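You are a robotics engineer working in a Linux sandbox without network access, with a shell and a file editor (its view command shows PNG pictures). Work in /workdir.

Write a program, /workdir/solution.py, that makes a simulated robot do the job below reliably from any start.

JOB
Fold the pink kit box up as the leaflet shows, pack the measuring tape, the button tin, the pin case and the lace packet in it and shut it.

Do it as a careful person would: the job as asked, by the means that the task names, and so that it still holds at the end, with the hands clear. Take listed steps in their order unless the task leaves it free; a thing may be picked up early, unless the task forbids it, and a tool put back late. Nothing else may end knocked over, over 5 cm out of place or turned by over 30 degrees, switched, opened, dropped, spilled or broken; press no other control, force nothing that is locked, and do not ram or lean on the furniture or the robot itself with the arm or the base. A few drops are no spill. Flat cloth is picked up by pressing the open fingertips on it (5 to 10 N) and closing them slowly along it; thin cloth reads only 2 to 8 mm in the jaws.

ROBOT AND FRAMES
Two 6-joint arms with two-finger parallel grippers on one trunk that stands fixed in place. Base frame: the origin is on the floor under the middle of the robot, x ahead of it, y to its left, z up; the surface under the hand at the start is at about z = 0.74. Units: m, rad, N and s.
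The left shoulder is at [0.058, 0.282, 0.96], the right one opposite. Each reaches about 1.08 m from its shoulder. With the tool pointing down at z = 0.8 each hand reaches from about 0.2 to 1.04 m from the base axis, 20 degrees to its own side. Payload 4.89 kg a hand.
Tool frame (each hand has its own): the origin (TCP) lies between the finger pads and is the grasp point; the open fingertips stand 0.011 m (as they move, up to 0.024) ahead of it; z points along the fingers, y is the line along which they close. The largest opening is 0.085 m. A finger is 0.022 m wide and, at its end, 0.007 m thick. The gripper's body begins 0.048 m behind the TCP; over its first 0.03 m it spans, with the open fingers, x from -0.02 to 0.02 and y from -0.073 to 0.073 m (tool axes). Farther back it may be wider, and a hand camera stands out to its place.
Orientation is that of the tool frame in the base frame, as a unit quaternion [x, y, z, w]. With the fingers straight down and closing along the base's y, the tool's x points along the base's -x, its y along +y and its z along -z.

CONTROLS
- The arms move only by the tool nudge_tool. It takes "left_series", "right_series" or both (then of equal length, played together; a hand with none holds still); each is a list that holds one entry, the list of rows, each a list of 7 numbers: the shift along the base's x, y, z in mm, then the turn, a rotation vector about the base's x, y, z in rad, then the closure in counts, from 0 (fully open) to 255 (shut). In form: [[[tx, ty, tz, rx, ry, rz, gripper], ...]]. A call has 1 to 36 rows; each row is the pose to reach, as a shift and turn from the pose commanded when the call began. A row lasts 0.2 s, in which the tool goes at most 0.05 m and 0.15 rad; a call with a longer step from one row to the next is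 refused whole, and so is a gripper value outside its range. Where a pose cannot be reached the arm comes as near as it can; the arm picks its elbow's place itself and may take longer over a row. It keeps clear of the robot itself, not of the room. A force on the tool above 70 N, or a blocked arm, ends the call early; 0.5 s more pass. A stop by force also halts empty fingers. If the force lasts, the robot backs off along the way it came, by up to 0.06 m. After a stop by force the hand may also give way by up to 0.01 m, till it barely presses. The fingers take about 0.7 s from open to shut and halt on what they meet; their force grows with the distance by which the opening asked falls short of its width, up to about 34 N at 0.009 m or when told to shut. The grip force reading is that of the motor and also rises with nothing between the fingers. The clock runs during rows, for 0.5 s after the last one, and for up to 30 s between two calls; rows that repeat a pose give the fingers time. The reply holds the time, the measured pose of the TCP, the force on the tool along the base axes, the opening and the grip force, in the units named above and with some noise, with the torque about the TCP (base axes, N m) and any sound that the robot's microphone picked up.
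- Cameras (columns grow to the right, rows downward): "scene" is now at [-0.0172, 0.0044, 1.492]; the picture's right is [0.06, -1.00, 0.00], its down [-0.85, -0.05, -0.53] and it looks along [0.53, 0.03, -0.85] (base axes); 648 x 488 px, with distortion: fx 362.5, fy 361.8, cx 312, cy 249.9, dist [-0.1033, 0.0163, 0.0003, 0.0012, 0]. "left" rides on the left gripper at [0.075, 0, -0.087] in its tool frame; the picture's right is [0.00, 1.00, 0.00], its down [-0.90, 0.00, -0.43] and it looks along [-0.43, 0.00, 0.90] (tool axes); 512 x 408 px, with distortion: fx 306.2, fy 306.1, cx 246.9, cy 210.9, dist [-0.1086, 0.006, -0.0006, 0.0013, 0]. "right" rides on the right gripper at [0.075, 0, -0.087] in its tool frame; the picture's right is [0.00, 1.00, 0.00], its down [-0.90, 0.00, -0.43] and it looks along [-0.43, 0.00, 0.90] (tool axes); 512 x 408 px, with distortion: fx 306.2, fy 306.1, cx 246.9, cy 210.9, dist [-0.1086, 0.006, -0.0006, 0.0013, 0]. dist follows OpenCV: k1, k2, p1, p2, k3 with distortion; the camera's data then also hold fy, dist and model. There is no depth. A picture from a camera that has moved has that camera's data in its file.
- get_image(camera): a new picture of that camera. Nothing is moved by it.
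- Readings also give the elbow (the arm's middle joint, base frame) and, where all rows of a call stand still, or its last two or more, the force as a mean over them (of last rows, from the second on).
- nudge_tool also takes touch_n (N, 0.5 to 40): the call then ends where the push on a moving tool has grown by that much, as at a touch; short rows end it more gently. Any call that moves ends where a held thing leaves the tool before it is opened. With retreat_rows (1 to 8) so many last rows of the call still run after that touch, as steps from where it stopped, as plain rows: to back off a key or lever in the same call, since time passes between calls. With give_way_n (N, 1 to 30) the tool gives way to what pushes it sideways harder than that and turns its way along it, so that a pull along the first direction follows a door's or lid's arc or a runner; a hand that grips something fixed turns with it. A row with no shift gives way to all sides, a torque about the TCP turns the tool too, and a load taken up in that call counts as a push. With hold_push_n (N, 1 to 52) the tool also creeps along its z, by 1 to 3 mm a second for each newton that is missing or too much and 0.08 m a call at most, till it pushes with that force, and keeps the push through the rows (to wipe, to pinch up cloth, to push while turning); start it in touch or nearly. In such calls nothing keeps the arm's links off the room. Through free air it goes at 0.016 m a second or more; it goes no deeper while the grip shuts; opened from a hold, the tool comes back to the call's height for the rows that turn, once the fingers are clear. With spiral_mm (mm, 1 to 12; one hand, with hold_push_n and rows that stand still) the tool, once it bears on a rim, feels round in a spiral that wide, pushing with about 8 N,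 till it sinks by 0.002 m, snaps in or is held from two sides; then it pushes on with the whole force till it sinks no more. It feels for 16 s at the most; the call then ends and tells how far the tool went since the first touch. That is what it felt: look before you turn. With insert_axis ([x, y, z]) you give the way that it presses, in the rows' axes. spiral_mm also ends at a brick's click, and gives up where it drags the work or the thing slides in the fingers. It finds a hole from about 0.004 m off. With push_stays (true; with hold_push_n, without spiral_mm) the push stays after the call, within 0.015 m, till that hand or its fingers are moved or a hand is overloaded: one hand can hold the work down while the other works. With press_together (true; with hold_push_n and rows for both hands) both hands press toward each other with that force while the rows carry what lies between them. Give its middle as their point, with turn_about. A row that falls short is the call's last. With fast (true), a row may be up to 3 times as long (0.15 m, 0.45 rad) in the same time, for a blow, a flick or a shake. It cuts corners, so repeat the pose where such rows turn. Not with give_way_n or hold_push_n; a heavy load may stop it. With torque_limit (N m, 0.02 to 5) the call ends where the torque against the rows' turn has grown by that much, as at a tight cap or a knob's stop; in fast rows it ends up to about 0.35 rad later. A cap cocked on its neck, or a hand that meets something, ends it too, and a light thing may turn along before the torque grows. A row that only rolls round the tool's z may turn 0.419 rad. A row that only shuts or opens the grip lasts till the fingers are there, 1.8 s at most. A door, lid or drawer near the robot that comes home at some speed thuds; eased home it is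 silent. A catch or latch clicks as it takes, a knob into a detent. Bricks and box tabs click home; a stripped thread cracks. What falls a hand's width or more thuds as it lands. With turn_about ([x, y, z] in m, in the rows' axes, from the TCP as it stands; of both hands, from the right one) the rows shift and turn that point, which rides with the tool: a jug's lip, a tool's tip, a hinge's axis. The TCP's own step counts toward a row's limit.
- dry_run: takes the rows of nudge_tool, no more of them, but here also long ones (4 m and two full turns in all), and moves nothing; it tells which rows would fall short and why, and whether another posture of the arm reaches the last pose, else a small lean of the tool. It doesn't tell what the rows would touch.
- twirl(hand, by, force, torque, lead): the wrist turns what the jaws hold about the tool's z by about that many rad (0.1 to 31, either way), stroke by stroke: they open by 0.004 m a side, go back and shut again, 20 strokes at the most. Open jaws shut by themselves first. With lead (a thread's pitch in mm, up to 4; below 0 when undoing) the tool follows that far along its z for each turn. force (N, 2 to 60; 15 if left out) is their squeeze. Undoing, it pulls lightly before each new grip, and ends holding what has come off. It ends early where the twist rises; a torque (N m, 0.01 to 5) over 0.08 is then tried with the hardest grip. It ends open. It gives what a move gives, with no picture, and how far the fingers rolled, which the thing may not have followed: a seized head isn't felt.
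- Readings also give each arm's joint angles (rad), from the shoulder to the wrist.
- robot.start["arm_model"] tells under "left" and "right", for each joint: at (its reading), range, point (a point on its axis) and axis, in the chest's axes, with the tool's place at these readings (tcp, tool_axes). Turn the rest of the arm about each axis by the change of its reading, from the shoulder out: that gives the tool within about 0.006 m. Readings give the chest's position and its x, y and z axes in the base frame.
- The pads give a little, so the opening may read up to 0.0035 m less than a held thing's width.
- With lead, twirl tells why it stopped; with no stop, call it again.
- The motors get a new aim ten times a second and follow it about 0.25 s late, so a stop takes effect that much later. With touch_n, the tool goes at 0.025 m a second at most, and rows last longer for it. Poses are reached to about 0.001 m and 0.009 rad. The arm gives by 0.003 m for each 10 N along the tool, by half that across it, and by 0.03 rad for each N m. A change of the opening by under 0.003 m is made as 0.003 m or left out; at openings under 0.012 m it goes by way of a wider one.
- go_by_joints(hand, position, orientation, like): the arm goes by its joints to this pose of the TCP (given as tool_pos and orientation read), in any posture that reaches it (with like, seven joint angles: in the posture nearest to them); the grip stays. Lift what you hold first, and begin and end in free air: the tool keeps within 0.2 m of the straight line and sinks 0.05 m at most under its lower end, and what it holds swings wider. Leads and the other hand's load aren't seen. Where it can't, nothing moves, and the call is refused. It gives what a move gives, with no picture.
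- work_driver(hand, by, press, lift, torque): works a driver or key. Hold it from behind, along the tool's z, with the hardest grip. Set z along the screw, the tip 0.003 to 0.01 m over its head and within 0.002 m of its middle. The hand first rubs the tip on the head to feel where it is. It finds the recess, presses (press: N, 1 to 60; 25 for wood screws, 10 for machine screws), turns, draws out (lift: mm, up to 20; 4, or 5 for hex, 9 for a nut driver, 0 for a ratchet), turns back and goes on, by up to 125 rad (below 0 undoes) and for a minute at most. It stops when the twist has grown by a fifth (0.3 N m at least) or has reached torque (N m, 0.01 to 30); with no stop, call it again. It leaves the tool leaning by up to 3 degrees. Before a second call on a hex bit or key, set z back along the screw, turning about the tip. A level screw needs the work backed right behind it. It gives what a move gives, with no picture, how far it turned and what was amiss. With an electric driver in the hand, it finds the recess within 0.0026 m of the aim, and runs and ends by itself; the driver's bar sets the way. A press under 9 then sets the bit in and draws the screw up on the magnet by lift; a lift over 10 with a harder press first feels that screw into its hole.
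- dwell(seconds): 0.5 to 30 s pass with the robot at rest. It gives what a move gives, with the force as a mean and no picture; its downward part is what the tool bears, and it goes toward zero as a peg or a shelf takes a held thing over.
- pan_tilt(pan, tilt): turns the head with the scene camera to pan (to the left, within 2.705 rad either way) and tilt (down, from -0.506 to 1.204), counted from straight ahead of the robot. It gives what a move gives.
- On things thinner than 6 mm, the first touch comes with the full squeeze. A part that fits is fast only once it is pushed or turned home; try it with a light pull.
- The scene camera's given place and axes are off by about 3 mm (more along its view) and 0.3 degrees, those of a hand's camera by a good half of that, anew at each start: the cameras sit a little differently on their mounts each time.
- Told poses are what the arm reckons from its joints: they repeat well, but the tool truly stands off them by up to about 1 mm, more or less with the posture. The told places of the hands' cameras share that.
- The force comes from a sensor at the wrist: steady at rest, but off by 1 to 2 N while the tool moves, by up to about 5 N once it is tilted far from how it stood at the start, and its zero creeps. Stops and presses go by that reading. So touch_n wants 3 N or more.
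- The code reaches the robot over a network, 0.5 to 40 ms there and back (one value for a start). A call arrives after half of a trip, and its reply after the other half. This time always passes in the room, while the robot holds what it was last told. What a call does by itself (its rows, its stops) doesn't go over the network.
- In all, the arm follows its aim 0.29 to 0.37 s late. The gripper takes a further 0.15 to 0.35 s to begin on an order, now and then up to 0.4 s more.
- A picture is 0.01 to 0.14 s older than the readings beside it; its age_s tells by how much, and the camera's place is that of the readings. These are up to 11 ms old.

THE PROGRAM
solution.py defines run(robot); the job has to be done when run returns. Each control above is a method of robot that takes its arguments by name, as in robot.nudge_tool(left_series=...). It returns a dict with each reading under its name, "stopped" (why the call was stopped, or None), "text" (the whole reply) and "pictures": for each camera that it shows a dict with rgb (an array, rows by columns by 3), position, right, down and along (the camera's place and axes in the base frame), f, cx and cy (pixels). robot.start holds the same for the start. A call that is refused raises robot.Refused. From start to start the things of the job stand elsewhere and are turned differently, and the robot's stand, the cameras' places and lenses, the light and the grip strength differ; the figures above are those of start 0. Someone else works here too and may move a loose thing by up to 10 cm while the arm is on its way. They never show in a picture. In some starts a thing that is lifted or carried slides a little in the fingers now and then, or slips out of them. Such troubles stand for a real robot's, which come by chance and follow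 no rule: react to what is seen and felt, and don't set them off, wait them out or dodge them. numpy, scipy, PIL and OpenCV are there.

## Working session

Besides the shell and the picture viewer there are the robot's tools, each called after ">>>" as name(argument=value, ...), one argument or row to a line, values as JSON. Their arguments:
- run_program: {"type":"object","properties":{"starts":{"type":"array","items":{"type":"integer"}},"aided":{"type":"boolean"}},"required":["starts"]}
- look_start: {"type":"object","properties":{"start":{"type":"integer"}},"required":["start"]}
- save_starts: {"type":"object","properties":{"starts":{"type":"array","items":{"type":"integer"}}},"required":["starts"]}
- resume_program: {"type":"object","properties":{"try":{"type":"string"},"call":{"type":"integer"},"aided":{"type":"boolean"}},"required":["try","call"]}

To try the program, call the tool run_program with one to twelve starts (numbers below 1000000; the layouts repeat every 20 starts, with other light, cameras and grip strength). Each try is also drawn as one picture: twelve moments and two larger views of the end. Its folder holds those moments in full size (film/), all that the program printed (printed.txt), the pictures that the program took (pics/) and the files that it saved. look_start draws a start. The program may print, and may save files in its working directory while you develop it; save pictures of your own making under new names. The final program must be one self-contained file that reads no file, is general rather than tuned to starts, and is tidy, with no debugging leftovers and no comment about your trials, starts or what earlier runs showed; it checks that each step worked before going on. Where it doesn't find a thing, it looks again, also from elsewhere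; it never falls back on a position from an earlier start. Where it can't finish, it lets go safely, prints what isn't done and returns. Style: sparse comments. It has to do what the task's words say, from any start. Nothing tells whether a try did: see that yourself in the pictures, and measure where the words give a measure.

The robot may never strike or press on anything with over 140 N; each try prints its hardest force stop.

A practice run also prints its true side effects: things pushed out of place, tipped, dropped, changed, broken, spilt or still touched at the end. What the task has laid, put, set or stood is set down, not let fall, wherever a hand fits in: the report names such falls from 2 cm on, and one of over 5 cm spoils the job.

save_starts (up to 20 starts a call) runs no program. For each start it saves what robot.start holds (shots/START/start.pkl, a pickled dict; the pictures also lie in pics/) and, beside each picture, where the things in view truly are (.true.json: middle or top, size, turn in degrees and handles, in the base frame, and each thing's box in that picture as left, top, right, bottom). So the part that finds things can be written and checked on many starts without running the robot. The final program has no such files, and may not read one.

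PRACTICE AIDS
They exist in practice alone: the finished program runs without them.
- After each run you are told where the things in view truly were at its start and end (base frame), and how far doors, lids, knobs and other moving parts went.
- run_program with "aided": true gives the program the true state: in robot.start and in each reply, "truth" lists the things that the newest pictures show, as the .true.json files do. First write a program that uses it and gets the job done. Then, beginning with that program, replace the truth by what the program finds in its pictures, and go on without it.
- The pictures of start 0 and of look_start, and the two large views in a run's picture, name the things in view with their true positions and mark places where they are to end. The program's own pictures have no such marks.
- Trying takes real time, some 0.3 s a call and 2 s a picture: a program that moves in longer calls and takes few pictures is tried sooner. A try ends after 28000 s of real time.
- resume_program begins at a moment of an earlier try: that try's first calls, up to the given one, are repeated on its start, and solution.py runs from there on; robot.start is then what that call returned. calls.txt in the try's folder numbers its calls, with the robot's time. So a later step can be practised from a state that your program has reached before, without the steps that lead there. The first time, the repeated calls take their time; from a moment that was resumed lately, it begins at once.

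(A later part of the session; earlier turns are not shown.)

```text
truly, parts that move: pink kit box right side turns from 90 (shut) to 0 (open) degrees: 0 at the start, 0 to 146.5 on the way, 89.4 at the end; pink kit box right back ear turns from 90 (shut) to 0 (open) degrees: 0 at the start, -27.9 to 153.8 on the way, 89.4 at the end; pink kit box back wall turns from 90 (shut) to 0 (open) degrees: -0 at the start, -0.2 to 90.5 on the way, 87.5 at the end; pink kit box right front ear turns from 90 (shut) to 0 (open) degrees: -0 at the start, -27.9 to 152.6 on the way, 89.6 at the end; pink kit box front wall turns from 90 (shut) to 0 (open) degrees: -0 at the start, -0 to 90.6 on the way, 89.4 at the end; pink kit box wall top turns from 90 (shut) to 0 (open) degrees: -0 at the start, -0 to 96.9 on the way, 88.5 at the end; pink kit box right lid wing turns from 90 (shut) to 0 (open) degrees: 0 at the start, 0 to 165.5 on the way, 94.5 at the end; pink kit box left side turns from 90 (shut) to 0 (open) degrees: 0 at the start, 0 to 148.3 on the way, 89.7 at the end
The box is folded, packed and shut.

start 41: the program ran to its end; ended at 530 s after 278 calls; force stops 0; side effects: none; picture: runs/056_start41/film.png
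truly, at the start (base frame, m): pink kit box middle [0.393, 0.154, 0.741], turned 17.0 degrees; measuring tape middle [0.358, -0.151, 0.752], turned -69.0 degrees; pink kit box inside top [0.393, 0.156, 0.743], turned 17.0 degrees; button tin middle [0.438, -0.152, 0.754], turned -97.0 degrees; pin case middle [0.511, -0.146, 0.753], turned -85.0 degrees; lace packet middle [0.585, -0.147, 0.752], turned -92.0 degrees; box leaflet middle [0.697, 0.197, 0.873], turned -75.0 degrees; folded yellow t-shirt middle [0.612, -0.444, 0.771], turned -89.0 degrees; folded yellow t-shirt middle [0.622, -0.44, 0.75], turned -91.0 degrees; yellow t-shirt middle [0.896, -0.447, 0.78], its own corners (two of the hem, then the upper outer ends) [[0.879, -0.493, 0.749], [0.883, -0.427, 0.749], [0.878, -0.361, 0.749], [0.936, -0.507, 0.749]], the middle of its top edge [0.888, -0.406, 0.782], 19% lying open; finishing basket middle [0.893, -0.445, 0.777], turned -90.0 degrees; pink kit box right back ear middle [0.473, 0.289, 0.741], turned to 0.0 degrees (shut 90.0, open 0.0); pink kit box right side middle [0.504, 0.188, 0.741], turned to 0.0 degrees (shut 90.0, open 0.0); pink kit box right front ear middle [0.536, 0.086, 0.741], turned to -0.0 degrees (shut 90.0, open 0.0); pink kit box right lid wing middle [0.432, 0.385, 0.741], turned to 0.0 degrees (shut 90.0, open 0.0); pink kit box back wall middle [0.362, 0.255, 0.741], turned to -0.0 degrees (shut 90.0, open 0.0)
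truly, at the end (base frame, m): pink kit box middle [0.426, 0.101, 0.741], turned 0.0 degrees; pink kit box inside top [0.426, 0.103, 0.743], turned 0.0 degrees; notions tray middle [0.473, -0.149, 0.745], turned -89.0 degrees; pink kit box wall top middle [0.426, 0.023, 0.79], turned to 88.5 degrees (shut 90.0, open 0.0); pink kit box back wall middle [0.426, 0.184, 0.766], turned to 87.5 degrees (shut 90.0, open 0.0); pink kit box front wall middle [0.426, 0.019, 0.766], turned to 89.4 degrees (shut 90.0, open 0.0); pink kit box inner wall middle [0.426, 0.026, 0.766], turned to 90.7 degrees (shut 90.0, open 0.0); pink kit box lid flap middle [0.426, 0.031, 0.766], turned to 85.9 degrees (shut 90.0, open 0.0); pink kit box left back ear middle [0.362, 0.18, 0.766], turned to 89.4 degrees (shut 90.0, open 0.0); pink kit box left front ear middle [0.364, 0.023, 0.766], turned to 89.6 degrees (shut 90.0, open 0.0); box leaflet middle [0.697, 0.197, 0.873], turned -75.0 degrees; pink kit box lid middle [0.426, 0.108, 0.788], turned to 93.8 degrees (shut 90.0, open 0.0); pink kit box right lid wing middle [0.512, 0.105, 0.769], turned to 95.0 degrees (shut 90.0, open 0.0); folded yellow t-shirt middle [0.612, -0.444, 0.771], turned -89.0 degrees; pink kit box right side middle [0.518, 0.101, 0.766], turned to 89.7 degrees (shut 90.0, open 0.0); folded yellow t-shirt middle [0.622, -0.44, 0.75], turned -91.0 degrees
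truly, parts that move: pink kit box right back ear turns from 90 (shut) to 0 (open) degrees: 0 at the start, -28.4 to 157.3 on the way, 89.4 at the end; pink kit box right side turns from 90 (shut) to 0 (open) degrees: 0 at the start, 0 to 146.9 on the way, 89.7 at the end; pink kit box right front ear turns from 90 (shut) to 0 (open) degrees: -0 at the start, -28.4 to 155.9 on the way, 89.6 at the end; pink kit box right lid wing turns from 90 (shut) to 0 (open) degrees: 0 at the start, 0 to 166.2 on the way, 95 at the end; pink kit box back wall turns from 90 (shut) to 0 (open) degrees: -0 at the start, -0.2 to 90.5 on the way, 87.5 at the end; pink kit box lid turns from 90 (shut) to 0 (open) degrees: -0 at the start, -0.2 to 93.8 on the way, 93.8 at the end; pink kit box lid flap turns from 90 (shut) to 0 (open) degrees: 0 at the start, 0 to 117.6 on the way, 85.9 at the end; pink kit box front wall turns from 90 (shut) to 0 (open) degrees: -0 at the start, -0 to 90.6 on the way, 89.4 at the end
The box is folded, packed and shut.

start 47: the program ran to its end; ended at 488 s after 254 calls; force stops 0; side effects: none; picture: runs/056_start47/film.png
truly, at the start (base frame, m): pink kit box middle [0.467, 0.174, 0.741], turned -18.0 degrees; measuring tape middle [0.682, -0.144, 0.752], turned 116.0 degrees; pink kit box inside top [0.467, 0.176, 0.743], turned -18.0 degrees; button tin middle [0.603, -0.149, 0.754], turned 88.0 degrees; pin case middle [0.53, -0.161, 0.753], turned 100.0 degrees; lace packet middle [0.456, -0.166, 0.752], turned 93.0 degrees; notions tray middle [0.568, -0.155, 0.745], turned 96.0 degrees; pink kit box back wall middle [0.499, 0.275, 0.741], turned to -0.0 degrees (shut 90.0, open 0.0); pink kit box right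 back ear middle [0.609, 0.238, 0.741], turned to 0.0 degrees (shut 90.0, open 0.0); pink kit box lid middle [0.531, 0.37, 0.741], turned to 0.0 degrees (shut 90.0, open 0.0); box leaflet middle [0.758, 0.194, 0.873], turned -100.0 degrees; pink kit box right lid wing middle [0.632, 0.34, 0.741], turned to 0.0 degrees (shut 90.0, open 0.0); pink kit box right side middle [0.577, 0.138, 0.741], turned to 0.0 degrees (shut 90.0, open 0.0); folded yellow t-shirt middle [0.612, -0.445, 0.771], turned -89.0 degrees; pink kit box left back ear middle [0.389, 0.31, 0.741], turned to 0.0 degrees (shut 90.0, open 0.0); pink kit box left lid wing middle [0.431, 0.406, 0.741], turned to 0.0 degrees (shut 90.0, open 0.0)
truly, at the end (base frame, m): pink kit box middle [0.461, 0.172, 0.741], turned -12.0 degrees; pink kit box inside top [0.461, 0.174, 0.743], turned -12.0 degrees; notions tray middle [0.568, -0.155, 0.745], turned 96.0 degrees; pink kit box wall top middle [0.444, 0.095, 0.79], turned to 88.2 degrees (shut 90.0, open 0.0); pink kit box left back ear middle [0.414, 0.262, 0.766], turned to 89.4 degrees (shut 90.0, open 0.0); pink kit box back wall middle [0.479, 0.253, 0.766], turned to 87.5 degrees (shut 90.0, open 0.0); pink kit box front wall middle [0.443, 0.092, 0.766], turned to 89.4 degrees (shut 90.0, open 0.0); pink kit box inner wall middle [0.445, 0.099, 0.766], turned to 90.9 degrees (shut 90.0, open 0.0); pink kit box lid flap middle [0.446, 0.103, 0.765], turned to 85.4 degrees (shut 90.0, open 0.0); thumb nut middle [0.59, 0.667, 0.75], turned -90.0 degrees; pink kit box lid middle [0.462, 0.179, 0.787], turned to 94.3 degrees (shut 90.0, open 0.0); thumb nut middle [0.557, 0.713, 0.75], turned -90.0 degrees; crank grip middle [0.648, 0.675, 0.762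], turned -90.0 degrees; pink kit box left lid wing middle [0.378, 0.195, 0.769], turned to 94.7 degrees (shut 90.0, open 0.0); pink kit box right side middle [0.55, 0.152, 0.766], turned to 89.6 degrees (shut 90.0, open 0.0); pink kit box right lid wing middle [0.545, 0.158, 0.769], turned to 94.9 degrees (shut 90.0, open 0.0)
truly, parts that move: pink kit box back wall turns from 90 (shut) to 0 (open) degrees: -0 at the start, -0.2 to 90.5 on the way, 87.5 at the end; pink kit box right back ear turns from 90 (shut) to 0 (open) degrees: 0 at the start, -27.9 to 154.5 on the way, 89.4 at the end; pink kit box lid turns from 90 (shut) to 0 (open) degrees: 0 at the start, -0.2 to 94.3 on the way, 94.3 at the end; pink kit box right lid wing turns from 90 (shut) to 0 (open) degrees: 0 at the start, 0 to 165.7 on the way, 94.9 at the end; pink kit box right side turns from 90 (shut) to 0 (open) degrees: 0 at the start, 0 to 146.7 on the way, 89.6 at the end; pink kit box left back ear turns from 90 (shut) to 0 (open) degrees: 0 at the start, -41.5 to 157.1 on the way, 89.4 at the end; pink kit box left lid wing turns from 90 (shut) to 0 (open) degrees: 0 at the start, 0 to 165.6 on the way, 94.7 at the end; pink kit box lid flap turns from 90 (shut) to 0 (open) degrees: 0 at the start, 0 to 117.3 on the way, 85.4 at the end
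The box is folded, packed and shut.

start 48: the program ran to its end; ended at 497 s after 256 calls; force stops 0; side effects: none; picture: runs/056_start48/film.png
truly, at the start (base frame, m): pink kit box middle [0.33, 0.087, 0.741], turned 9.0 degrees; measuring tape middle [0.295, -0.192, 0.752], turned -72.0 degrees; pink kit box inside top [0.329, 0.089, 0.743], turned 9.0 degrees; button tin middle [0.374, -0.198, 0.754], turned -100.0 degrees; pin case middle [0.448, -0.196, 0.753], turned -88.0 degrees; lace packet middle [0.522, -0.201, 0.752], turned -95.0 degrees; box leaflet middle [0.739, 0.104, 0.873], turned -106.0 degrees; folded yellow t-shirt middle [0.562, -0.495, 0.771], turned -89.0 degrees; folded yellow t-shirt middle [0.572, -0.491, 0.75], turned -91.0 degrees; notions tray middle [0.41, -0.196, 0.745], turned -92.0 degrees; yellow t-shirt middle [0.845, -0.497, 0.78], its own corners (two of the hem, then the upper outer ends) [[0.829, -0.543, 0.749], [0.833, -0.478, 0.749], [0.828, -0.411, 0.749], [0.886, -0.558, 0.749]], the middle of its top edge [0.838, -0.456, 0.782], 19% lying open; finishing basket middle [0.843, -0.495, 0.777], turned -90.0 degrees; pink kit box right side middle [0.444, 0.104, 0.741], turned to 0.0 degrees (shut 90.0, open 0.0); pink kit box right back ear middle [0.428, 0.208, 0.741], turned to 0.0 degrees (shut 90.0, open 0.0); pink kit box right front ear middle [0.46, -0.002, 0.741], turned to -0.0 degrees (shut 90.0, open 0.0); pink kit box inner wall middle [0.353, -0.071, 0.741], turned to 0.0 degrees (shut 90.0, open 0.0)
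truly, at the end (base frame, m): pink kit box middle [0.455, 0.108, 0.741], turned -13.0 degrees; pink kit box inside top [0.455, 0.11, 0.743], turned -13.0 degrees; notions tray middle [0.41, -0.196, 0.745], turned -92.0 degrees; pink kit box wall top middle [0.438, 0.032, 0.79], turned to 88.8 degrees (shut 90.0, open 0.0); pink kit box left back ear middle [0.409, 0.199, 0.766], turned to 89.4 degrees (shut 90.0, open 0.0); pink kit box back wall middle [0.473, 0.189, 0.766], turned to 87.4 degrees (shut 90.0, open 0.0); pink kit box front wall middle [0.437, 0.028, 0.766], turned to 89.4 degrees (shut 90.0, open 0.0); pink kit box inner wall middle [0.439, 0.035, 0.766], turned to 90.4 degrees (shut 90.0, open 0.0); pink kit box lid flap middle [0.44, 0.04, 0.769], turned to 86.6 degrees (shut 90.0, open 0.0); thumb nut middle [0.54, 0.617, 0.75], turned -90.0 degrees; pink kit box left front ear middle [0.377, 0.045, 0.766], turned to 89.6 degrees (shut 90.0, open 0.0); crank grip middle [0.598, 0.625, 0.762], turned -90.0 degrees; pink kit box lid middle [0.456, 0.115, 0.789], turned to 93.0 degrees (shut 90.0, open 0.0); pink kit box left lid wing middle [0.372, 0.131, 0.77], turned to 94.5 degrees (shut 90.0, open 0.0); pink kit box right side middle [0.544, 0.088, 0.766], turned to 89.7 degrees (shut 90.0, open 0.0); pink kit box right lid wing middle [0.539, 0.094, 0.77], turned to 94.9 degrees (shut 90.0, open 0.0)
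truly, parts that move: pink kit box right side turns from 90 (shut) to 0 (open) degrees: 0 at the start, 0 to 146.9 on the way, 89.7 at the end; pink kit box right back ear turns from 90 (shut) to 0 (open) degrees: 0 at the start, -28.5 to 159 on the way, 89.4 at the end; pink kit box right front ear turns from 90 (shut) to 0 (open) degrees: -0 at the start, -28.5 to 154.1 on the way, 89.6 at the end; pink kit box inner wall turns from 90 (shut) to 0 (open) degrees: 0 at the start, 0 to 108 on the way, 90.4 at the end; pink kit box right lid wing turns from 90 (shut) to 0 (open) degrees: 0 at the start, 0 to 166.1 on the way, 94.9 at the end; pink kit box lid flap turns from 90 (shut) to 0 (open) degrees: 0 at the start, 0 to 117.5 on the way, 86.6 at the end; pink kit box lid turns from 90 (shut) to 0 (open) degrees: 0 at the start, -0.3 to 93 on the way, 93 at the end; pink kit box back wall turns from 90 (shut) to 0 (open) degrees: -0 at the start, -0.2 to 90.5 on the way, 87.4 at the end
The box is folded, packed and shut.

start 51: the program ran to its end; ended at 508 s after 255 calls; force stops 0; side effects: none; picture: runs/056_start51/film.png
truly, at the start (base frame, m): pink kit box middle [0.468, 0.151, 0.741], turned 32.0 degrees; measuring tape middle [0.442, -0.328, 0.752], turned 19.0 degrees; pink kit box inside top [0.467, 0.152, 0.743], turned 32.0 degrees; button tin middle [0.447, -0.249, 0.754], turned -9.0 degrees; pin case middle [0.444, -0.175, 0.753], turned 3.0 degrees; lace packet middle [0.448, -0.101, 0.752], turned -4.0 degrees; folded yellow t-shirt middle [0.662, -0.445, 0.771], turned -89.0 degrees; folded yellow t-shirt middle [0.672, -0.441, 0.75], turned -91.0 degrees; pink kit box right side middle [0.567, 0.211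, 0.741], turned to 0.0 degrees (shut 90.0, open 0.0); pink kit box right front ear middle [0.623, 0.12, 0.741], turned to -0.0 degrees (shut 90.0, open 0.0); pink kit box right back ear middle [0.512, 0.301, 0.741], turned to 0.0 degrees (shut 90.0, open 0.0); pink kit box front wall middle [0.524, 0.061, 0.741], turned to -0.0 degrees (shut 90.0, open 0.0); box leaflet middle [0.78, 0.222, 0.873], turned -80.0 degrees; pink kit box back wall middle [0.413, 0.241, 0.741], turned to -0.0 degrees (shut 90.0, open 0.0); pink kit box wall top middle [0.538, 0.037, 0.741], turned to -0.0 degrees (shut 90.0, open 0.0); pink kit box inner wall middle [0.552, 0.014, 0.741], turned to -0.0 degrees (shut 90.0, open 0.0)
truly, at the end (base frame, m): pink kit box middle [0.504, 0.15, 0.741], turned -1.0 degrees; pink kit box inside top [0.504, 0.152, 0.743], turned -1.0 degrees; notions tray middle [0.445, -0.213, 0.745], turned -1.0 degrees; pink kit box wall top middle [0.503, 0.072, 0.79], turned to 88.4 degrees (shut 90.0, open 0.0); pink kit box back wall middle [0.505, 0.233, 0.766], turned to 87.5 degrees (shut 90.0, open 0.0); pink kit box front wall middle [0.503, 0.068, 0.766], turned to 89.4 degrees (shut 90.0, open 0.0); pink kit box inner wall middle [0.503, 0.076, 0.766], turned to 90.7 degrees (shut 90.0, open 0.0); pink kit box left back ear middle [0.44, 0.23, 0.766], turned to 89.4 degrees (shut 90.0, open 0.0); pink kit box lid flap middle [0.503, 0.08, 0.764], turned to 85.0 degrees (shut 90.0, open 0.0); pink kit box left front ear middle [0.441, 0.073, 0.766], turned to 89.6 degrees (shut 90.0, open 0.0); pink kit box lid middle [0.504, 0.157, 0.787], turned to 94.7 degrees (shut 90.0, open 0.0); thumb nut middle [0.64, 0.667, 0.75], turned -90.0 degrees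; pink kit box left lid wing middle [0.419, 0.156, 0.768], turned to 94.7 degrees (shut 90.0, open 0.0); pink kit box right lid wing middle [0.589, 0.154, 0.768], turned to 95.5 degrees (shut 90.0, open 0.0); thumb nut middle [0.607, 0.713, 0.75], turned -90.0 degrees; pink kit box right side middle [0.596, 0.149, 0.766], turned to 89.6 degrees (shut 90.0, open 0.0)
truly, parts that move: pink kit box right side turns from 90 (shut) to 0 (open) degrees: 0 at the start, 0 to 146.8 on the way, 89.6 at the end; pink kit box right front ear turns from 90 (shut) to 0 (open) degrees: -0 at the start, -28 to 155 on the way, 89.6 at the end; pink kit box right back ear turns from 90 (shut) to 0 (open) degrees: 0 at the start, -27.9 to 158.3 on the way, 89.4 at the end; pink kit box front wall turns from 90 (shut) to 0 (open) degrees: -0 at the start, -0 to 90.6 on the way, 89.4 at the end; pink kit box back wall turns from 90 (shut) to 0 (open) degrees: -0 at the start, -0.2 to 90.5 on the way, 87.5 at the end; pink kit box wall top turns from 90 (shut) to 0 (open) degrees: -0 at the start, -0 to 97 on the way, 88.4 at the end; pink kit box inner wall turns from 90 (shut) to 0 (open) degrees: -0 at the start, -0 to 108.4 on the way, 90.7 at the end; pink kit box right lid wing turns from 90 (shut) to 0 (open) degrees: 0 at the start, 0 to 167 on the way, 95.5 at the end
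The box is folded, packed and shut.

start 53: the program ran to its end; ended at 627 s after 317 calls; force stops 1, the hardest at 70 N; side effects: none; picture: runs/056_start53/film.png
truly, at the start (base frame, m): pink kit box middle [0.393, 0.19, 0.741], turned -11.0 degrees; measuring tape middle [0.58, -0.14, 0.752], turned 118.0 degrees; pink kit box inside top [0.393, 0.191, 0.743], turned -11.0 degrees; button tin middle [0.501, -0.149, 0.754], turned 90.0 degrees; pin case middle [0.429, -0.164, 0.753], turned 102.0 degrees; lace packet middle [0.355, -0.173, 0.752], turned 95.0 degrees; box leaflet middle [0.673, 0.167, 0.873], turned -85.0 degrees; yellow t-shirt middle [0.846, -0.447, 0.78], its own corners (two of the hem, then the upper outer ends) [[0.829, -0.493, 0.749], [0.833, -0.427, 0.749], [0.828, -0.361, 0.749], [0.886, -0.507, 0.749]], the middle of its top edge [0.838, -0.406, 0.782], 19% lying open; finishing basket middle [0.843, -0.445, 0.777], turned -90.0 degrees; folded yellow t-shirt middle [0.562, -0.444, 0.771], turned -89.0 degrees; folded yellow t-shirt middle [0.572, -0.44, 0.75], turned -91.0 degrees; pink kit box right back ear middle [0.527, 0.27, 0.741], turned to 0.0 degrees (shut 90.0, open 0.0); pink kit box right side middle [0.506, 0.167, 0.741], turned to 0.0 degrees (shut 90.0, open 0.0); pink kit box right lid wing middle [0.538, 0.374, 0.741], turned to 0.0 degrees (shut 90.0, open 0.0); pink kit box right front ear middle [0.485, 0.061, 0.741], turned to -0.0 degrees (shut 90.0, open 0.0); pink kit box back wall middle [0.414, 0.293, 0.741], turned to -0.0 degrees (shut 90.0, open 0.0)
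truly, at the end (base frame, m): pink kit box middle [0.38, 0.085, 0.741], turned 0.0 degrees; pink kit box inside top [0.38, 0.087, 0.743], turned 0.0 degrees; notions tray middle [0.466, -0.157, 0.745], turned 98.0 degrees; pink kit box wall top middle [0.38, 0.007, 0.79], turned to 87.7 degrees (shut 90.0, open 0.0); pink kit box back wall middle [0.38, 0.168, 0.766], turned to 87.5 degrees (shut 90.0, open 0.0); pink kit box front wall middle [0.38, 0.004, 0.766], turned to 89.4 degrees (shut 90.0, open 0.0); pink kit box inner wall middle [0.38, 0.011, 0.766], turned to 91.5 degrees (shut 90.0, open 0.0); pink kit box lid flap middle [0.38, 0.015, 0.766], turned to 85.6 degrees (shut 90.0, open 0.0); box leaflet middle [0.673, 0.167, 0.873], turned -85.0 degrees; folded yellow t-shirt middle [0.562, -0.444, 0.771], turned -89.0 degrees; pink kit box left front ear middle [0.318, 0.007, 0.766], turned to 89.6 degrees (shut 90.0, open 0.0); pink kit box left back ear middle [0.315, 0.164, 0.766], turned to 89.5 degrees (shut 90.0, open 0.0); folded yellow t-shirt middle [0.572, -0.44, 0.75], turned -91.0 degrees; pink kit box lid middle [0.38, 0.092, 0.787], turned to 94.1 degrees (shut 90.0, open 0.0); pink kit box right lid wing middle [0.465, 0.09, 0.769], turned to 95.3 degrees (shut 90.0, open 0.0); pink kit box right side middle [0.472, 0.086, 0.766], turned to 89.5 degrees (shut 90.0, open 0.0)
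truly, parts that move: pink kit box right back ear turns from 90 (shut) to 0 (open) degrees: 0 at the start, -32.6 to 158.4 on the way, 89.5 at the end; pink kit box right side turns from 90 (shut) to 0 (open) degrees: 0 at the start, 0 to 147.9 on the way, 89.5 at the end; pink kit box right lid wing turns from 90 (shut) to 0 (open) degrees: 0 at the start, 0 to 166.9 on the way, 95.3 at the end; pink kit box right front ear turns from 90 (shut) to 0 (open) degrees: -0 at the start, -32.6 to 156.5 on the way, 89.6 at the end; pink kit box back wall turns from 90 (shut) to 0 (open) degrees: -0 at the start, -0.2 to 90.5 on the way, 87.5 at the end; pink kit box lid flap turns from 90 (shut) to 0 (open) degrees: 0 at the start, 0 to 117.7 on the way, 85.6 at the end; pink kit box lid turns from 90 (shut) to 0 (open) degrees: 0 at the start, -0.2 to 94.1 on the way, 94.1 at the end; pink kit box left lid wing turns from 90 (shut) to 0 (open) degrees: 0 at the start, 0 to 165.8 on the way, 94.7 at the end
front wall: not right yet
The box is folded, packed and shut.

start 56: the program ran to its end; ended at 524 s after 271 calls; force stops 0; side effects: none; picture: runs/056_start56/film.png
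truly, at the start (base frame, m): pink kit box middle [0.569, 0.108, 0.741], turned 37.0 degrees; measuring tape middle [0.713, -0.171, 0.752], turned 109.0 degrees; pink kit box inside top [0.568, 0.109, 0.743], turned 37.0 degrees; button tin middle [0.634, -0.166, 0.754], turned 81.0 degrees; pin case middle [0.56, -0.169, 0.753], turned 93.0 degrees; lace packet middle [0.486, -0.165, 0.752], turned 86.0 degrees; folded yellow t-shirt middle [0.712, -0.444, 0.771], turned -89.0 degrees; folded yellow t-shirt middle [0.722, -0.44, 0.75], turned -91.0 degrees; notions tray middle [0.598, -0.168, 0.745], turned 89.0 degrees; pink kit box right side middle [0.662, 0.178, 0.741], turned to 0.0 degrees (shut 90.0, open 0.0); pink kit box right back ear middle [0.598, 0.262, 0.741], turned to 0.0 degrees (shut 90.0, open 0.0); pink kit box back wall middle [0.506, 0.192, 0.741], turned to -0.0 degrees (shut 90.0, open 0.0); pink kit box right front ear middle [0.726, 0.092, 0.741], turned to -0.0 degrees (shut 90.0, open 0.0); pink kit box right lid wing middle [0.527, 0.339, 0.741], turned to 0.0 degrees (shut 90.0, open 0.0); pink kit box lid middle [0.445, 0.273, 0.741], turned to 0.0 degrees (shut 90.0, open 0.0); pink kit box front wall middle [0.633, 0.024, 0.741], turned to -0.0 degrees (shut 90.0, open 0.0)
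truly, at the end (base frame, m): pink kit box middle [0.577, 0.106, 0.741], turned -1.0 degrees; pink kit box inside top [0.577, 0.108, 0.743], turned -1.0 degrees; notions tray middle [0.598, -0.168, 0.745], turned 89.0 degrees; pink kit box wall top middle [0.576, 0.028, 0.79], turned to 87.6 degrees (shut 90.0, open 0.0); pink kit box back wall middle [0.578, 0.189, 0.766], turned to 87.5 degrees (shut 90.0, open 0.0); pink kit box front wall middle [0.576, 0.024, 0.766], turned to 89.4 degrees (shut 90.0, open 0.0); pink kit box inner wall middle [0.576, 0.031, 0.766], turned to 91.6 degrees (shut 90.0, open 0.0); pink kit box left back ear middle [0.514, 0.185, 0.766], turned to 89.4 degrees (shut 90.0, open 0.0); pink kit box lid flap middle [0.576, 0.036, 0.764], turned to 85.1 degrees (shut 90.0, open 0.0); pink kit box left front ear middle [0.514, 0.029, 0.766], turned to 89.6 degrees (shut 90.0, open 0.0); pink kit box lid middle [0.577, 0.113, 0.787], turned to 94.6 degrees (shut 90.0, open 0.0); folded yellow t-shirt middle [0.712, -0.444, 0.771], turned -89.0 degrees; pink kit box left lid wing middle [0.492, 0.112, 0.768], turned to 94.9 degrees (shut 90.0, open 0.0); pink kit box right lid wing middle [0.663, 0.11, 0.768], turned to 95.0 degrees (shut 90.0, open 0.0); pink kit box left side middle [0.486, 0.107, 0.766], turned to 89.8 degrees (shut 90.0, open 0.0); folded yellow t-shirt middle [0.722, -0.44, 0.75], turned -91.0 degrees
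truly, parts that move: pink kit box right side turns from 90 (shut) to 0 (open) degrees: 0 at the start, 0 to 146.8 on the way, 89.7 at the end; pink kit box right back ear turns from 90 (shut) to 0 (open) degrees: 0 at the start, -27.9 to 156.9 on the way, 89.4 at the end; pink kit box back wall turns from 90 (shut) to 0 (open) degrees: -0 at the start, -0.2 to 90.5 on the way, 87.5 at the end; pink kit box right front ear turns from 90 (shut) to 0 (open) degrees: -0 at the start, -27.9 to 152 on the way, 89.6 at the end; pink kit box right lid wing turns from 90 (shut) to 0 (open) degrees: 0 at the start, 0 to 166.2 on the way, 95 at the end; pink kit box lid turns from 90 (shut) to 0 (open) degrees: 0 at the start, -0.2 to 94.6 on the way, 94.6 at the end; pink kit box front wall turns from 90 (shut) to 0 (open) degrees: -0 at the start, -0 to 90.1 on the way, 89.4 at the end; pink kit box lid flap turns from 90 (shut) to 0 (open) degrees: 0 at the start, 0 to 115.7 on the way, 85.1 at the end
button tin: the fingers don't get down beside the button tin
The box is folded, packed and shut.

start 40: the program ran to its end; ended at 521 s after 274 calls; force stops 0; side effects: none; picture: runs/056_start40/film.png
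truly, at the start (base frame, m): pink kit box middle [0.457, 0.212, 0.741], turned 5.0 degrees; measuring tape middle [0.346, -0.138, 0.752], turned -74.0 degrees; pink kit box inside top [0.456, 0.214, 0.743], turned 5.0 degrees; button tin middle [0.424, -0.147, 0.754], turned -102.0 degrees; pin case middle [0.498, -0.147, 0.753], turned -90.0 degrees; lace packet middle [0.572, -0.154, 0.752], turned -97.0 degrees; pink kit box right side middle [0.572, 0.222, 0.741], turned to 0.0 degrees (shut 90.0, open 0.0); pink kit box right front ear middle [0.581, 0.115, 0.741], turned to -0.0 degrees (shut 90.0, open 0.0); box leaflet middle [0.796, 0.115, 0.873], turned -98.0 degrees; pink kit box right back ear middle [0.562, 0.327, 0.741], turned to 0.0 degrees (shut 90.0, open 0.0); pink kit box front wall middle [0.466, 0.107, 0.741], turned to -0.0 degrees (shut 90.0, open 0.0); pink kit box back wall middle [0.447, 0.317, 0.741], turned to -0.0 degrees (shut 90.0, open 0.0); pink kit box wall top middle [0.468, 0.079, 0.741], turned to -0.0 degrees (shut 90.0, open 0.0); pink kit box inner wall middle [0.471, 0.053, 0.741], turned to -0.0 degrees (shut 90.0, open 0.0); folded yellow t-shirt middle [0.612, -0.445, 0.771], turned -89.0 degrees; pink kit box right lid wing middle [0.543, 0.43, 0.741], turned to 0.0 degrees (shut 90.0, open 0.0)
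truly, at the end (base frame, m): pink kit box middle [0.515, 0.184, 0.741], turned 0.0 degrees; pink kit box inside top [0.515, 0.186, 0.743], turned 0.0 degrees; notions tray middle [0.46, -0.146, 0.745], turned -94.0 degrees; pink kit box wall top middle [0.516, 0.105, 0.79], turned to 88.4 degrees (shut 90.0, open 0.0); pink kit box back wall middle [0.514, 0.267, 0.766], turned to 87.4 degrees (shut 90.0, open 0.0); pink kit box front wall middle [0.516, 0.102, 0.766], turned to 89.4 degrees (shut 90.0, open 0.0); pink kit box inner wall middle [0.516, 0.109, 0.766], turned to 90.7 degrees (shut 90.0, open 0.0); pink kit box lid flap middle [0.516, 0.114, 0.767], turned to 86.2 degrees (shut 90.0, open 0.0); pink kit box left front ear middle [0.453, 0.105, 0.766], turned to 89.6 degrees (shut 90.0, open 0.0); pink kit box left back ear middle [0.45, 0.262, 0.766], turned to 89.4 degrees (shut 90.0, open 0.0); thumb nut middle [0.59, 0.667, 0.75], turned -90.0 degrees; crank grip middle [0.648, 0.675, 0.762], turned -90.0 degrees; thumb nut middle [0.557, 0.713, 0.75], turned -90.0 degrees; pink kit box lid middle [0.515, 0.191, 0.788], turned to 93.5 degrees (shut 90.0, open 0.0); winding cone middle [0.708, 0.687, 0.786], turned -90.0 degrees; pink kit box left lid wing middle [0.429, 0.188, 0.77], turned to 93.8 degrees (shut 90.0, open 0.0)
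truly, parts that move: pink kit box right side turns from 90 (shut) to 0 (open) degrees: 0 at the start, 0 to 146.5 on the way, 89.6 at the end; pink kit box right front ear turns from 90 (shut) to 0 (open) degrees: -0 at the start, -27.9 to 155.6 on the way, 89.6 at the end; pink kit box right back ear turns from 90 (shut) to 0 (open) degrees: 0 at the start, -27.9 to 157.6 on the way, 89.4 at the end; pink kit box front wall turns from 90 (shut) to 0 (open) degrees: -0 at the start, -0 to 90.5 on the way, 89.4 at the end; pink kit box back wall turns from 90 (shut) to 0 (open) degrees: -0 at the start, -0.3 to 90.5 on the way, 87.4 at the end; pink kit box wall top turns from 90 (shut) to 0 (open) degrees: -0 at the start, -0 to 97.1 on the way, 88.4 at the end; pink kit box inner wall turns from 90 (shut) to 0 (open) degrees: -0 at the start, -0 to 107.9 on the way, 90.7 at the end; pink kit box right lid wing turns from 90 (shut) to 0 (open) degrees: 0 at the start, 0 to 164.5 on the way, 94.7 at the end
measuring tape: the fingers don't get down beside the measuring tape
The box is folded, packed and shut.
```

```bash
cd /workdir && sed -n '/== front wall/,$p' runs/056_start54/moves.txt | sed -e 's/ \(nbe\|fbe\|bw\|ns\|fs\|l\|f\|nwg\|fwg\)=[-0-9]*//g' | cut -c1-150 | head -75
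```

```text
69 154 == front wall real 225
70 158.3 feel_table lF[-3.  -0.7 30.9]@[ 1.2 14.9  7.6] r[  1.2 -96.2  18.5] F[ 0.7 -0.2  0.7] o40.0 fw=-0 wt=0 nfe=86 ffe=83 iw=-0
71 160.0 feel_table lF[-3.  -0.6 30.6]@[ 1.2 14.9  7.6] r[  0.8 -96.5   2.4] F[-1.  -0.7  4.3] o40.0 fw=-0 wt=0 nfe=86 ffe=83 iw=-0
72 161.5 lift_edge lF[-3.4  0.1 30.8]@[ 1.2 14.9  7.6] r[   1.8 -198.7    8.6] F[ 0.7 -0.5  0.5] o40.0 iw=-0 wt=0 fw=-0 nfe=86 ffe=83
73 162.5 lift_edge lF[-3.  -0.6 30.3]@[ 1.2 14.9  7.6] r[   1.5 -198.9    2.9] F[ 0.3 -0.1  0.4] o40.0 iw=-0 wt=0 fw=-0 nfe=86 ffe=83
74 163.6 lift_edge lF[-3.  -0.6 30.8]@[ 1.2 15.   7.6] r[   1.4 -198.7   -0. ] F[-0.2 -0.5  0.1] o40.0 iw=-0 wt=0 fw=-0 nfe=86 ffe=83
75 165.6 lift_edge lF[-2.9  1.5 30.1]@[ 1.2 15.7  7.9] r[   2.4 -193.2    0.6] F[  1.3 -14.1   3.3] o40.0 iw=-0 wt=0 fw=-0 nfe=86 ffe=83
76 169.3 lift_edge lF[-1.7  4.5 32.5]@[ 1.4 16.3  7.8] r[   0.6 -165.2   59. ] F[-0.7 -7.1  2.9] o40.0 iw=12 wt=14 fw=29 nfe=86 ffe=83
77 172.8 roll_wall lF[-1.7  3.8 32.6]@[ 1.3 16.2  7.8] r[  0.8 -91.3  86.3] F[-0.  -2.1 -0.1] o0.0 iw=6 wt=7 fw=86 nfe=89 ffe=89
78 177 ! ['stopped in row 18 (right hand): the held thing left the tool; the commanded pose is now the measured one']
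78 177.3 roll_wall lF[-2.1  4.  33.2]@[ 1.3 16.2  7.9] r[  0.7 -34.2  81.1] F[ 0.5 -1.3  2.1] o0.0 iw=12 wt=43 fw=91 nfe=97 ffe=94
79 183.0 roll_wall lF[-1.7  1.  32.7]@[ 1.5 15.4  7.9] r[  0.1 -50.6  18.9] F[-0.6 10.5 -1.5] o0.0 iw=62 wt=97 fw=89 nfe=90 ffe=90
80 184.9 _pf2 l[ 1.9 15.1  7.3] F[-3.6 -3.7 51.1] o52.8 iw=62 wt=97 fw=89 nfe=90 ffe=90
81 189 ! ['stopped in row 16 (left hand): the force on the tool passed its limit at 70 N (the readings are from after the']
81 188.6 push_foot lF[-0.1 -0.1  5.3]@[ 1.9 15.4  8.4] r[ -0.  -50.1   7.7] F[0.6 1.7 1.3] o0.0 iw=73 fw=88 wt=88 nfe=90 ffe=90
82 190.6 push_foot l[ 3.2 16.9  7.8] F[-3.7  4.  25.1] o51.8 iw=68 fw=88 wt=90 nfe=90 ffe=90
83 191.7 front_wall lF[-3.7  3.9 25.2]@[ 3.2 16.9  7.9] r[  0.2 -41.5   6.3] F[1.6 1.1 0.4] o0.0 iw=60 fw=88 wt=87 nfe=90 ffe=90
84 194.7 push_foot lF[-0.1 -9.7 26.1]@[ 3.6 11.9  8.1] r[ -0.  -67.3   9.3] F[ 0.8 18.7  4.3] o0.0 iw=100 fw=89 wt=72 nfe=90 ffe=90
85 196 ! ['stopped in row 3 (right hand): the held thing left the tool; the commanded pose is now the measured one']
85 196.1 front_wall lF[ 0.1 -8.1 25.8]@[ 3.7 12.6  8.2] r[  0.  -46.   63.7] F[-0.1 -0.4  0. ] o0.0 wt=72 iw=101 fw=89 nfe=90 ffe=90
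86 197.4 front_wall lF[ 0.2 -6.6 25. ]@[ 3.5 13.2  8. ] r[ -0.  -76.8  56.5] F[-0.5 -0.3  1.3] o0.0 iw=56 wt=57 fw=56 nfe=86 ffe=85
87 199.2 front_wall lF[ 1.1 -6.8 24.4]@[ 3.5 13.2  8. ] r[  0.1 -75.1  49.6] F[-2.2 -0.6 18.6] o0.0 iw=66 wt=54 fw=58 nfe=88 ffe=88
88 200.7 front_wall lF[ 0.4 -6.6 25.4]@[ 3.5 13.4  8. ] r[  0.  -47.4  16.7] F[ 0.4 -0.1  0. ] o0.0 iw=54 fw=51 wt=54 nfe=86 ffe=84
89 202.0 front_wall lF[ 0.5 -6.3 25. ]@[ 3.5 13.6  8. ] r[  0.3 -42.    6.3] F[ 0.5 -0.8  0.1] o0.0 iw=54 fw=51 nfe=86 wt=54 ffe=84
90 205.0 push_foot lF[ 0.1 -5.3 25.2]@[ 3.6 13.7  8.1] r[ -0.  -74.1   6.3] F[ 0.8 -0.6  0.3] o0.0 fw=45 iw=53 wt=54 nfe=86 ffe=83
91 206.7 front_wall lF[-1.1 -2.6 24.9]@[ 3.7 13.8  8. ] r[ -0.2 -76.3  56.7] F[0.6 0.4 0.9] o0.0 iw=60 wt=59 fw=39 nfe=86 ffe=83
92 208.5 front_wall lF[ 0.3 -2.9 24.2]@[ 3.7 13.8  8. ] r[  0.4 -75.8  51. ] F[-2.6 -2.9 22.6] o0.0 iw=64 wt=61 fw=40 nfe=91 ffe=90
93 210.0 front_wall lF[-0.4 -3.5 25.2]@[ 3.8 13.8  8. ] r[  0.  -47.   16.8] F[-0.1 -0.2  0.5] o0.0 iw=54 fw=40 nfe=86 wt=56 ffe=83
94 211.3 front_wall lF[-0.3 -3.3 24.9]@[ 3.8 13.9  8. ] r[  0.1 -42.2   6.4] F[ 0.2 -0.9  0.4] o0.0 iw=54 fw=40 nfe=86 ffe=83 wt=56
95 214.3 push_foot lF[-0.5 -3.  24.8]@[ 3.9 14.   8. ] r[ -0.  -74.3   5.9] F[0.9 0.  0.2] o0.0 fw=40 iw=54 wt=56 nfe=86 ffe=83
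96 216.2 front_wall lF[-0.5 -3.  24.8]@[ 3.9 14.   8. ] r[  0.2 -76.6  56.1] F[1.3 0.1 1.7] o0.0 iw=60 wt=60 fw=37 nfe=86 ffe=83
97 217.9 front_wall lF[ 0.3 -2.4 23.5]@[ 3.8 14.1  8. ] r[ -0.1 -75.8  50.5] F[-4.6 -3.7 23.6] o0.0 iw=64 wt=62 fw=37 nfe=92 ffe=90
98 219.4 front_wall lF[-0.7 -2.8 24.8]@[ 3.9 14.1  8. ] r[  0.2 -47.3  17.1] F[ 0.  -0.1  0.5] o0.0 iw=54 fw=40 nfe=86 wt=56 ffe=83
99 223.2 look lF[-0.5 -2.4 24.6]@[ 3.9 14.2  8. ] r[ 47.9 -54.9 224.4] F[ 0.1 -0.5  0.1] o85.1 nfe=86 ffe=83 iw=54 fw=40 wt=56
100 223 see True 142 [525.2 139.5 -13. ] [-1.8 -1.5  0. ] ffe=89/83 iw=30/54 fw*=43/40
100 223 PRINT front wall: not right yet
101 226.9 roll_wall lF[-0.4 -2.7 24.4]@[ 1.6 22.   8. ] r[  -0.4 -197.5   58.4] F[ 0.1 -0.5 -0.3] o0.0 wt=56 iw=54 fw=40 nfe=86 ffe=83
102 234.9 roll_wall lF[-0.3 -2.1 24.3]@[ 1.6 22.1  8. ] r[  0.  -65.8  58.2] F[ 0.1 -0.4  1.1] o0.0 iw=56 wt=58 fw=51 nfe=86 ffe=83
103 240.0 roll_wall lF[ 2.1 -9.8 24.3]@[ 1.7 20.3  8.2] r[  1.2 -39.4  43.8] F[-4.  37.1 45.6] o0.0 iw=82 wt=36 fw=77 ffe=109 nfe=88
104 243 ! ['stopped in row 11 (right hand): the force on the tool passed its limit at 72 N (the readings are from after th']
104 242.7 push_foot lF[-2.3 -0.6  7.2]@[ 1.9 20.8  8.8] r[  1.9 -37.7  41.8] F[-1.1 -0.5  7.1] o0.0 iw=72 wt=46 fw=77 ffe=108 nfe=88
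104 243 PRINT front wall: stopped in row 11 (right hand): the force on the tool passed its limit at 72 N (the readings are from after the stop); the c
105 244.4 let_go lF[-1.4 -0.5  6.7]@[ 2.1 21.   8.4] r[  1.4 -37.4  42.2] F[-0.7  0.2  2. ] o12.2 iw=65 wt=53 fw=76 nfe=88 ffe=88
106 247.6 withdraw lF[-2.   0.5  6.5]@[ 2.3 21.2  8.4] r[  66.  -283.1  223.3] F[ 0.8 -0.3  0. ] o84.8 iw=54 fw=51 nfe=86 ffe=84 wt=54
107 252.7 withdraw l[-64.4 282.6 227.3] F[-0.8  0.2 -0.1] o84.8 r[  65.5 -283.5  237.8] F[-0.1  0.3  0.1] o84.8 wt=54 iw=54 ffe=84 fw=51
108 255.0 look l[ 51.2  59.6 286.3] F[-0.9  1.1 -0.1] o84.8 wt=54 iw=54 ffe=84 fw=51
109 255 see True 210 [525.6 138.3 -12.9] [-1.4 -0.7  0.1] iw=30/54 fw*=53/51
110 257.3 withdraw l[-64.5 282.6 237.3] F[-0.1  0.1  0.2] o84.8 r[  64.7 -283.9  237.5] F[0.2 0.2 0.1] o84.8 wt=54 iw=54 ffe=84 fw=51
111 261.1 hold l[-0.3 20.6 96.9] F[0.1 1.5 0.8] o49.9 r[ 51.2 -56.7 235.5] F[-0.1 -0.5  0.7] o84.8 iw=54 nfe=86 ffe=84 fw=51 wt=54
112 261 see True 167 [525.8 139.3 -12.9] [-1.2  0.3  0.1] iw=30/54
113 262.5 hold l[ 0.5 15.2 10.4] F[0.1 0.5 1.2] o49.9 iw=54 fw=51 nfe=86 ffe=84 wt=54
114 264.5 hold l[ 1.1 14.9  7.4] F[-5.8 -2.  33.8] o51.8 iw=54 fw=51 nfe=86 ffe=84 wt=54
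115 264 see True 170 [525.3 139.1 -13. ] [-1.7  0.1  0. ] iw=30/54
116 268.2 roll_wall lF[-4.  -1.4 31.8]@[ 1.4 15.3  7.6] r[  -0.7 -197.7   59.7] F[0.4 0.4 0.8] o0.0 wt=54 iw=54 fw=51 nfe=86 ffe=84
117 276.1 roll_wall lF[-3.8 -1.4 31.2]@[ 1.5 15.4  7.6] r[ -0.3 -65.9  58.5] F[ 0.3 -0.9  0.4] o0.0 iw=55 wt=58 fw=51 nfe=86 ffe=84
118 281.2 roll_wall lF[-1.6 -8.5 33.1]@[ 1.6 13.2  7.6] r[  0.7 -40.4  42.9] F[-2.2 36.6 40.3] o0.0 iw=87 wt=32 fw=78 ffe=107 nfe=88
119 285 ! ['stopped in row 17 (right hand): the force on the tool passed its limit at 72 N (the readings are from after th']
119 285.1 push_foot lF[-3.5  1.4  7.7]@[ 2.2 13.3  8.5] r[  1.1 -39.   40.9] F[-1.5  0.9  9.5] o0.0 iw=73 wt=45 fw=78 ffe=107 nfe=88
119 285 PRINT front wall: stopped in row 17 (right hand): the force on the tool passed its limit at 72 N (the readings are from after the stop); the c
120 287.2 let_go lF[-3.1  0.9  7.2]@[ 2.2 13.3  8.6] r[  1.  -38.4  42.3] F[1.2 0.3 2. ] o12.2 iw=65 wt=53 fw=77 nfe=88 ffe=88
121 290.4 withdraw lF[-2.7  0.9  7.4]@[ 2.6 13.4  8.6] r[  66.5 -283.4  222.5] F[ 0.4 -0.  -0.3] o85.1 iw=54 fw=51 nfe=86 ffe=84 wt=53
122 294.5 withdraw l[-64.8 281.9 227.2] F[-0.4  0.1  0.2] o84.8 r[  65.2 -282.1  239.2] F[ 0.2 -0.4 -0.4] o85.1 wt=53 iw=54 ffe=84 fw=51
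123 296.9 look l[ 51.2  60.  285.8] F[-1.2  0.7  0. ] o84.8 wt=53 iw=54 ffe=84 fw=51
124 297 see True 213 [526.2 135.6 -12.9] [-0.8 -0.4  0.1] iw=30/54 fw*=53/51
125 299.2 withdraw l[-65.3 281.8 237.3] F[-0.5  0.5  0. ] o84.8 r[  64.6 -281.9  239.3] F[ 0.6 -0.4  0. ] o85.1 wt=53 iw=54 ffe=84 fw=51
126 302.9 hold l[-0.1 20.6 96.8] F[-0.   1.4  0.7] o49.9 r[ 50.9 -54.8 237.8] F[ 0.3 -0.2  0.5] o85.1 iw=54 nfe=86 ffe=84 fw=51 wt=53
127 303 see True 164 [526.4 138.4 -13. ] [-0.6  2.4 -0. ] iw=30/54
128 304.4 hold l[ 0.2 15.  10.4] F[0.1 0.8 1. ] o49.9 iw=54 nfe=86 fw=51 ffe=84 wt=53
129 306.4 hold l[ 0.9 14.4  7.7] F[-2.6 -1.2 33.2] o51.5 iw=54 fw=51 nfe=86 ffe=84 wt=53
130 306 see True 181 [526.  136.5 -13. ] [-1.   0.5 -0. ] iw=30/54
131 310.1 roll_wall lF[-2.4 -1.2 31.3]@[ 0.9 16.3  7.7] r[  -0.8 -197.2   59.1] F[0.1 0.  0.4] o0.0 wt=53 iw=54 fw=51 nfe=86 ffe=84
132 318.0 roll_wall lF[-2.3 -0.5 31. ]@[ 1.  16.5  7.7] r[ -0.2 -65.3  58.7] F[ 0.3 -0.7  1.2] o0.0 iw=56 wt=57 fw=52 nfe=86 ffe=84
133 323.1 roll_wall lF[-2.9 -1.4 33.2]@[ 1.1 16.5  7.7] r[ -0.3 -55.9  19.7] F[ 0.9 -0.2 -0.2] o0.0 iw=54 fw=50 wt=44 nfe=86 ffe=84
134 328.1 push_foot lF[-2.8 -1.4 33.1]@[ 1.1 16.6  7.7] r[ -0.5 -73.7   6.5] F[0.5 0.3 0.2] o0.0 fw=46 iw=53 wt=44 nfe=86 ffe=83
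135 329.8 front_wall lF[-2.6 -1.3 33.3]@[ 1.2 16.6  7.6] r[ -0.4 -41.8   6.8] F[ 0.1 -0.8  0.3] o0.0 fw=46 iw=53 nfe=86 wt=44 ffe=83
```

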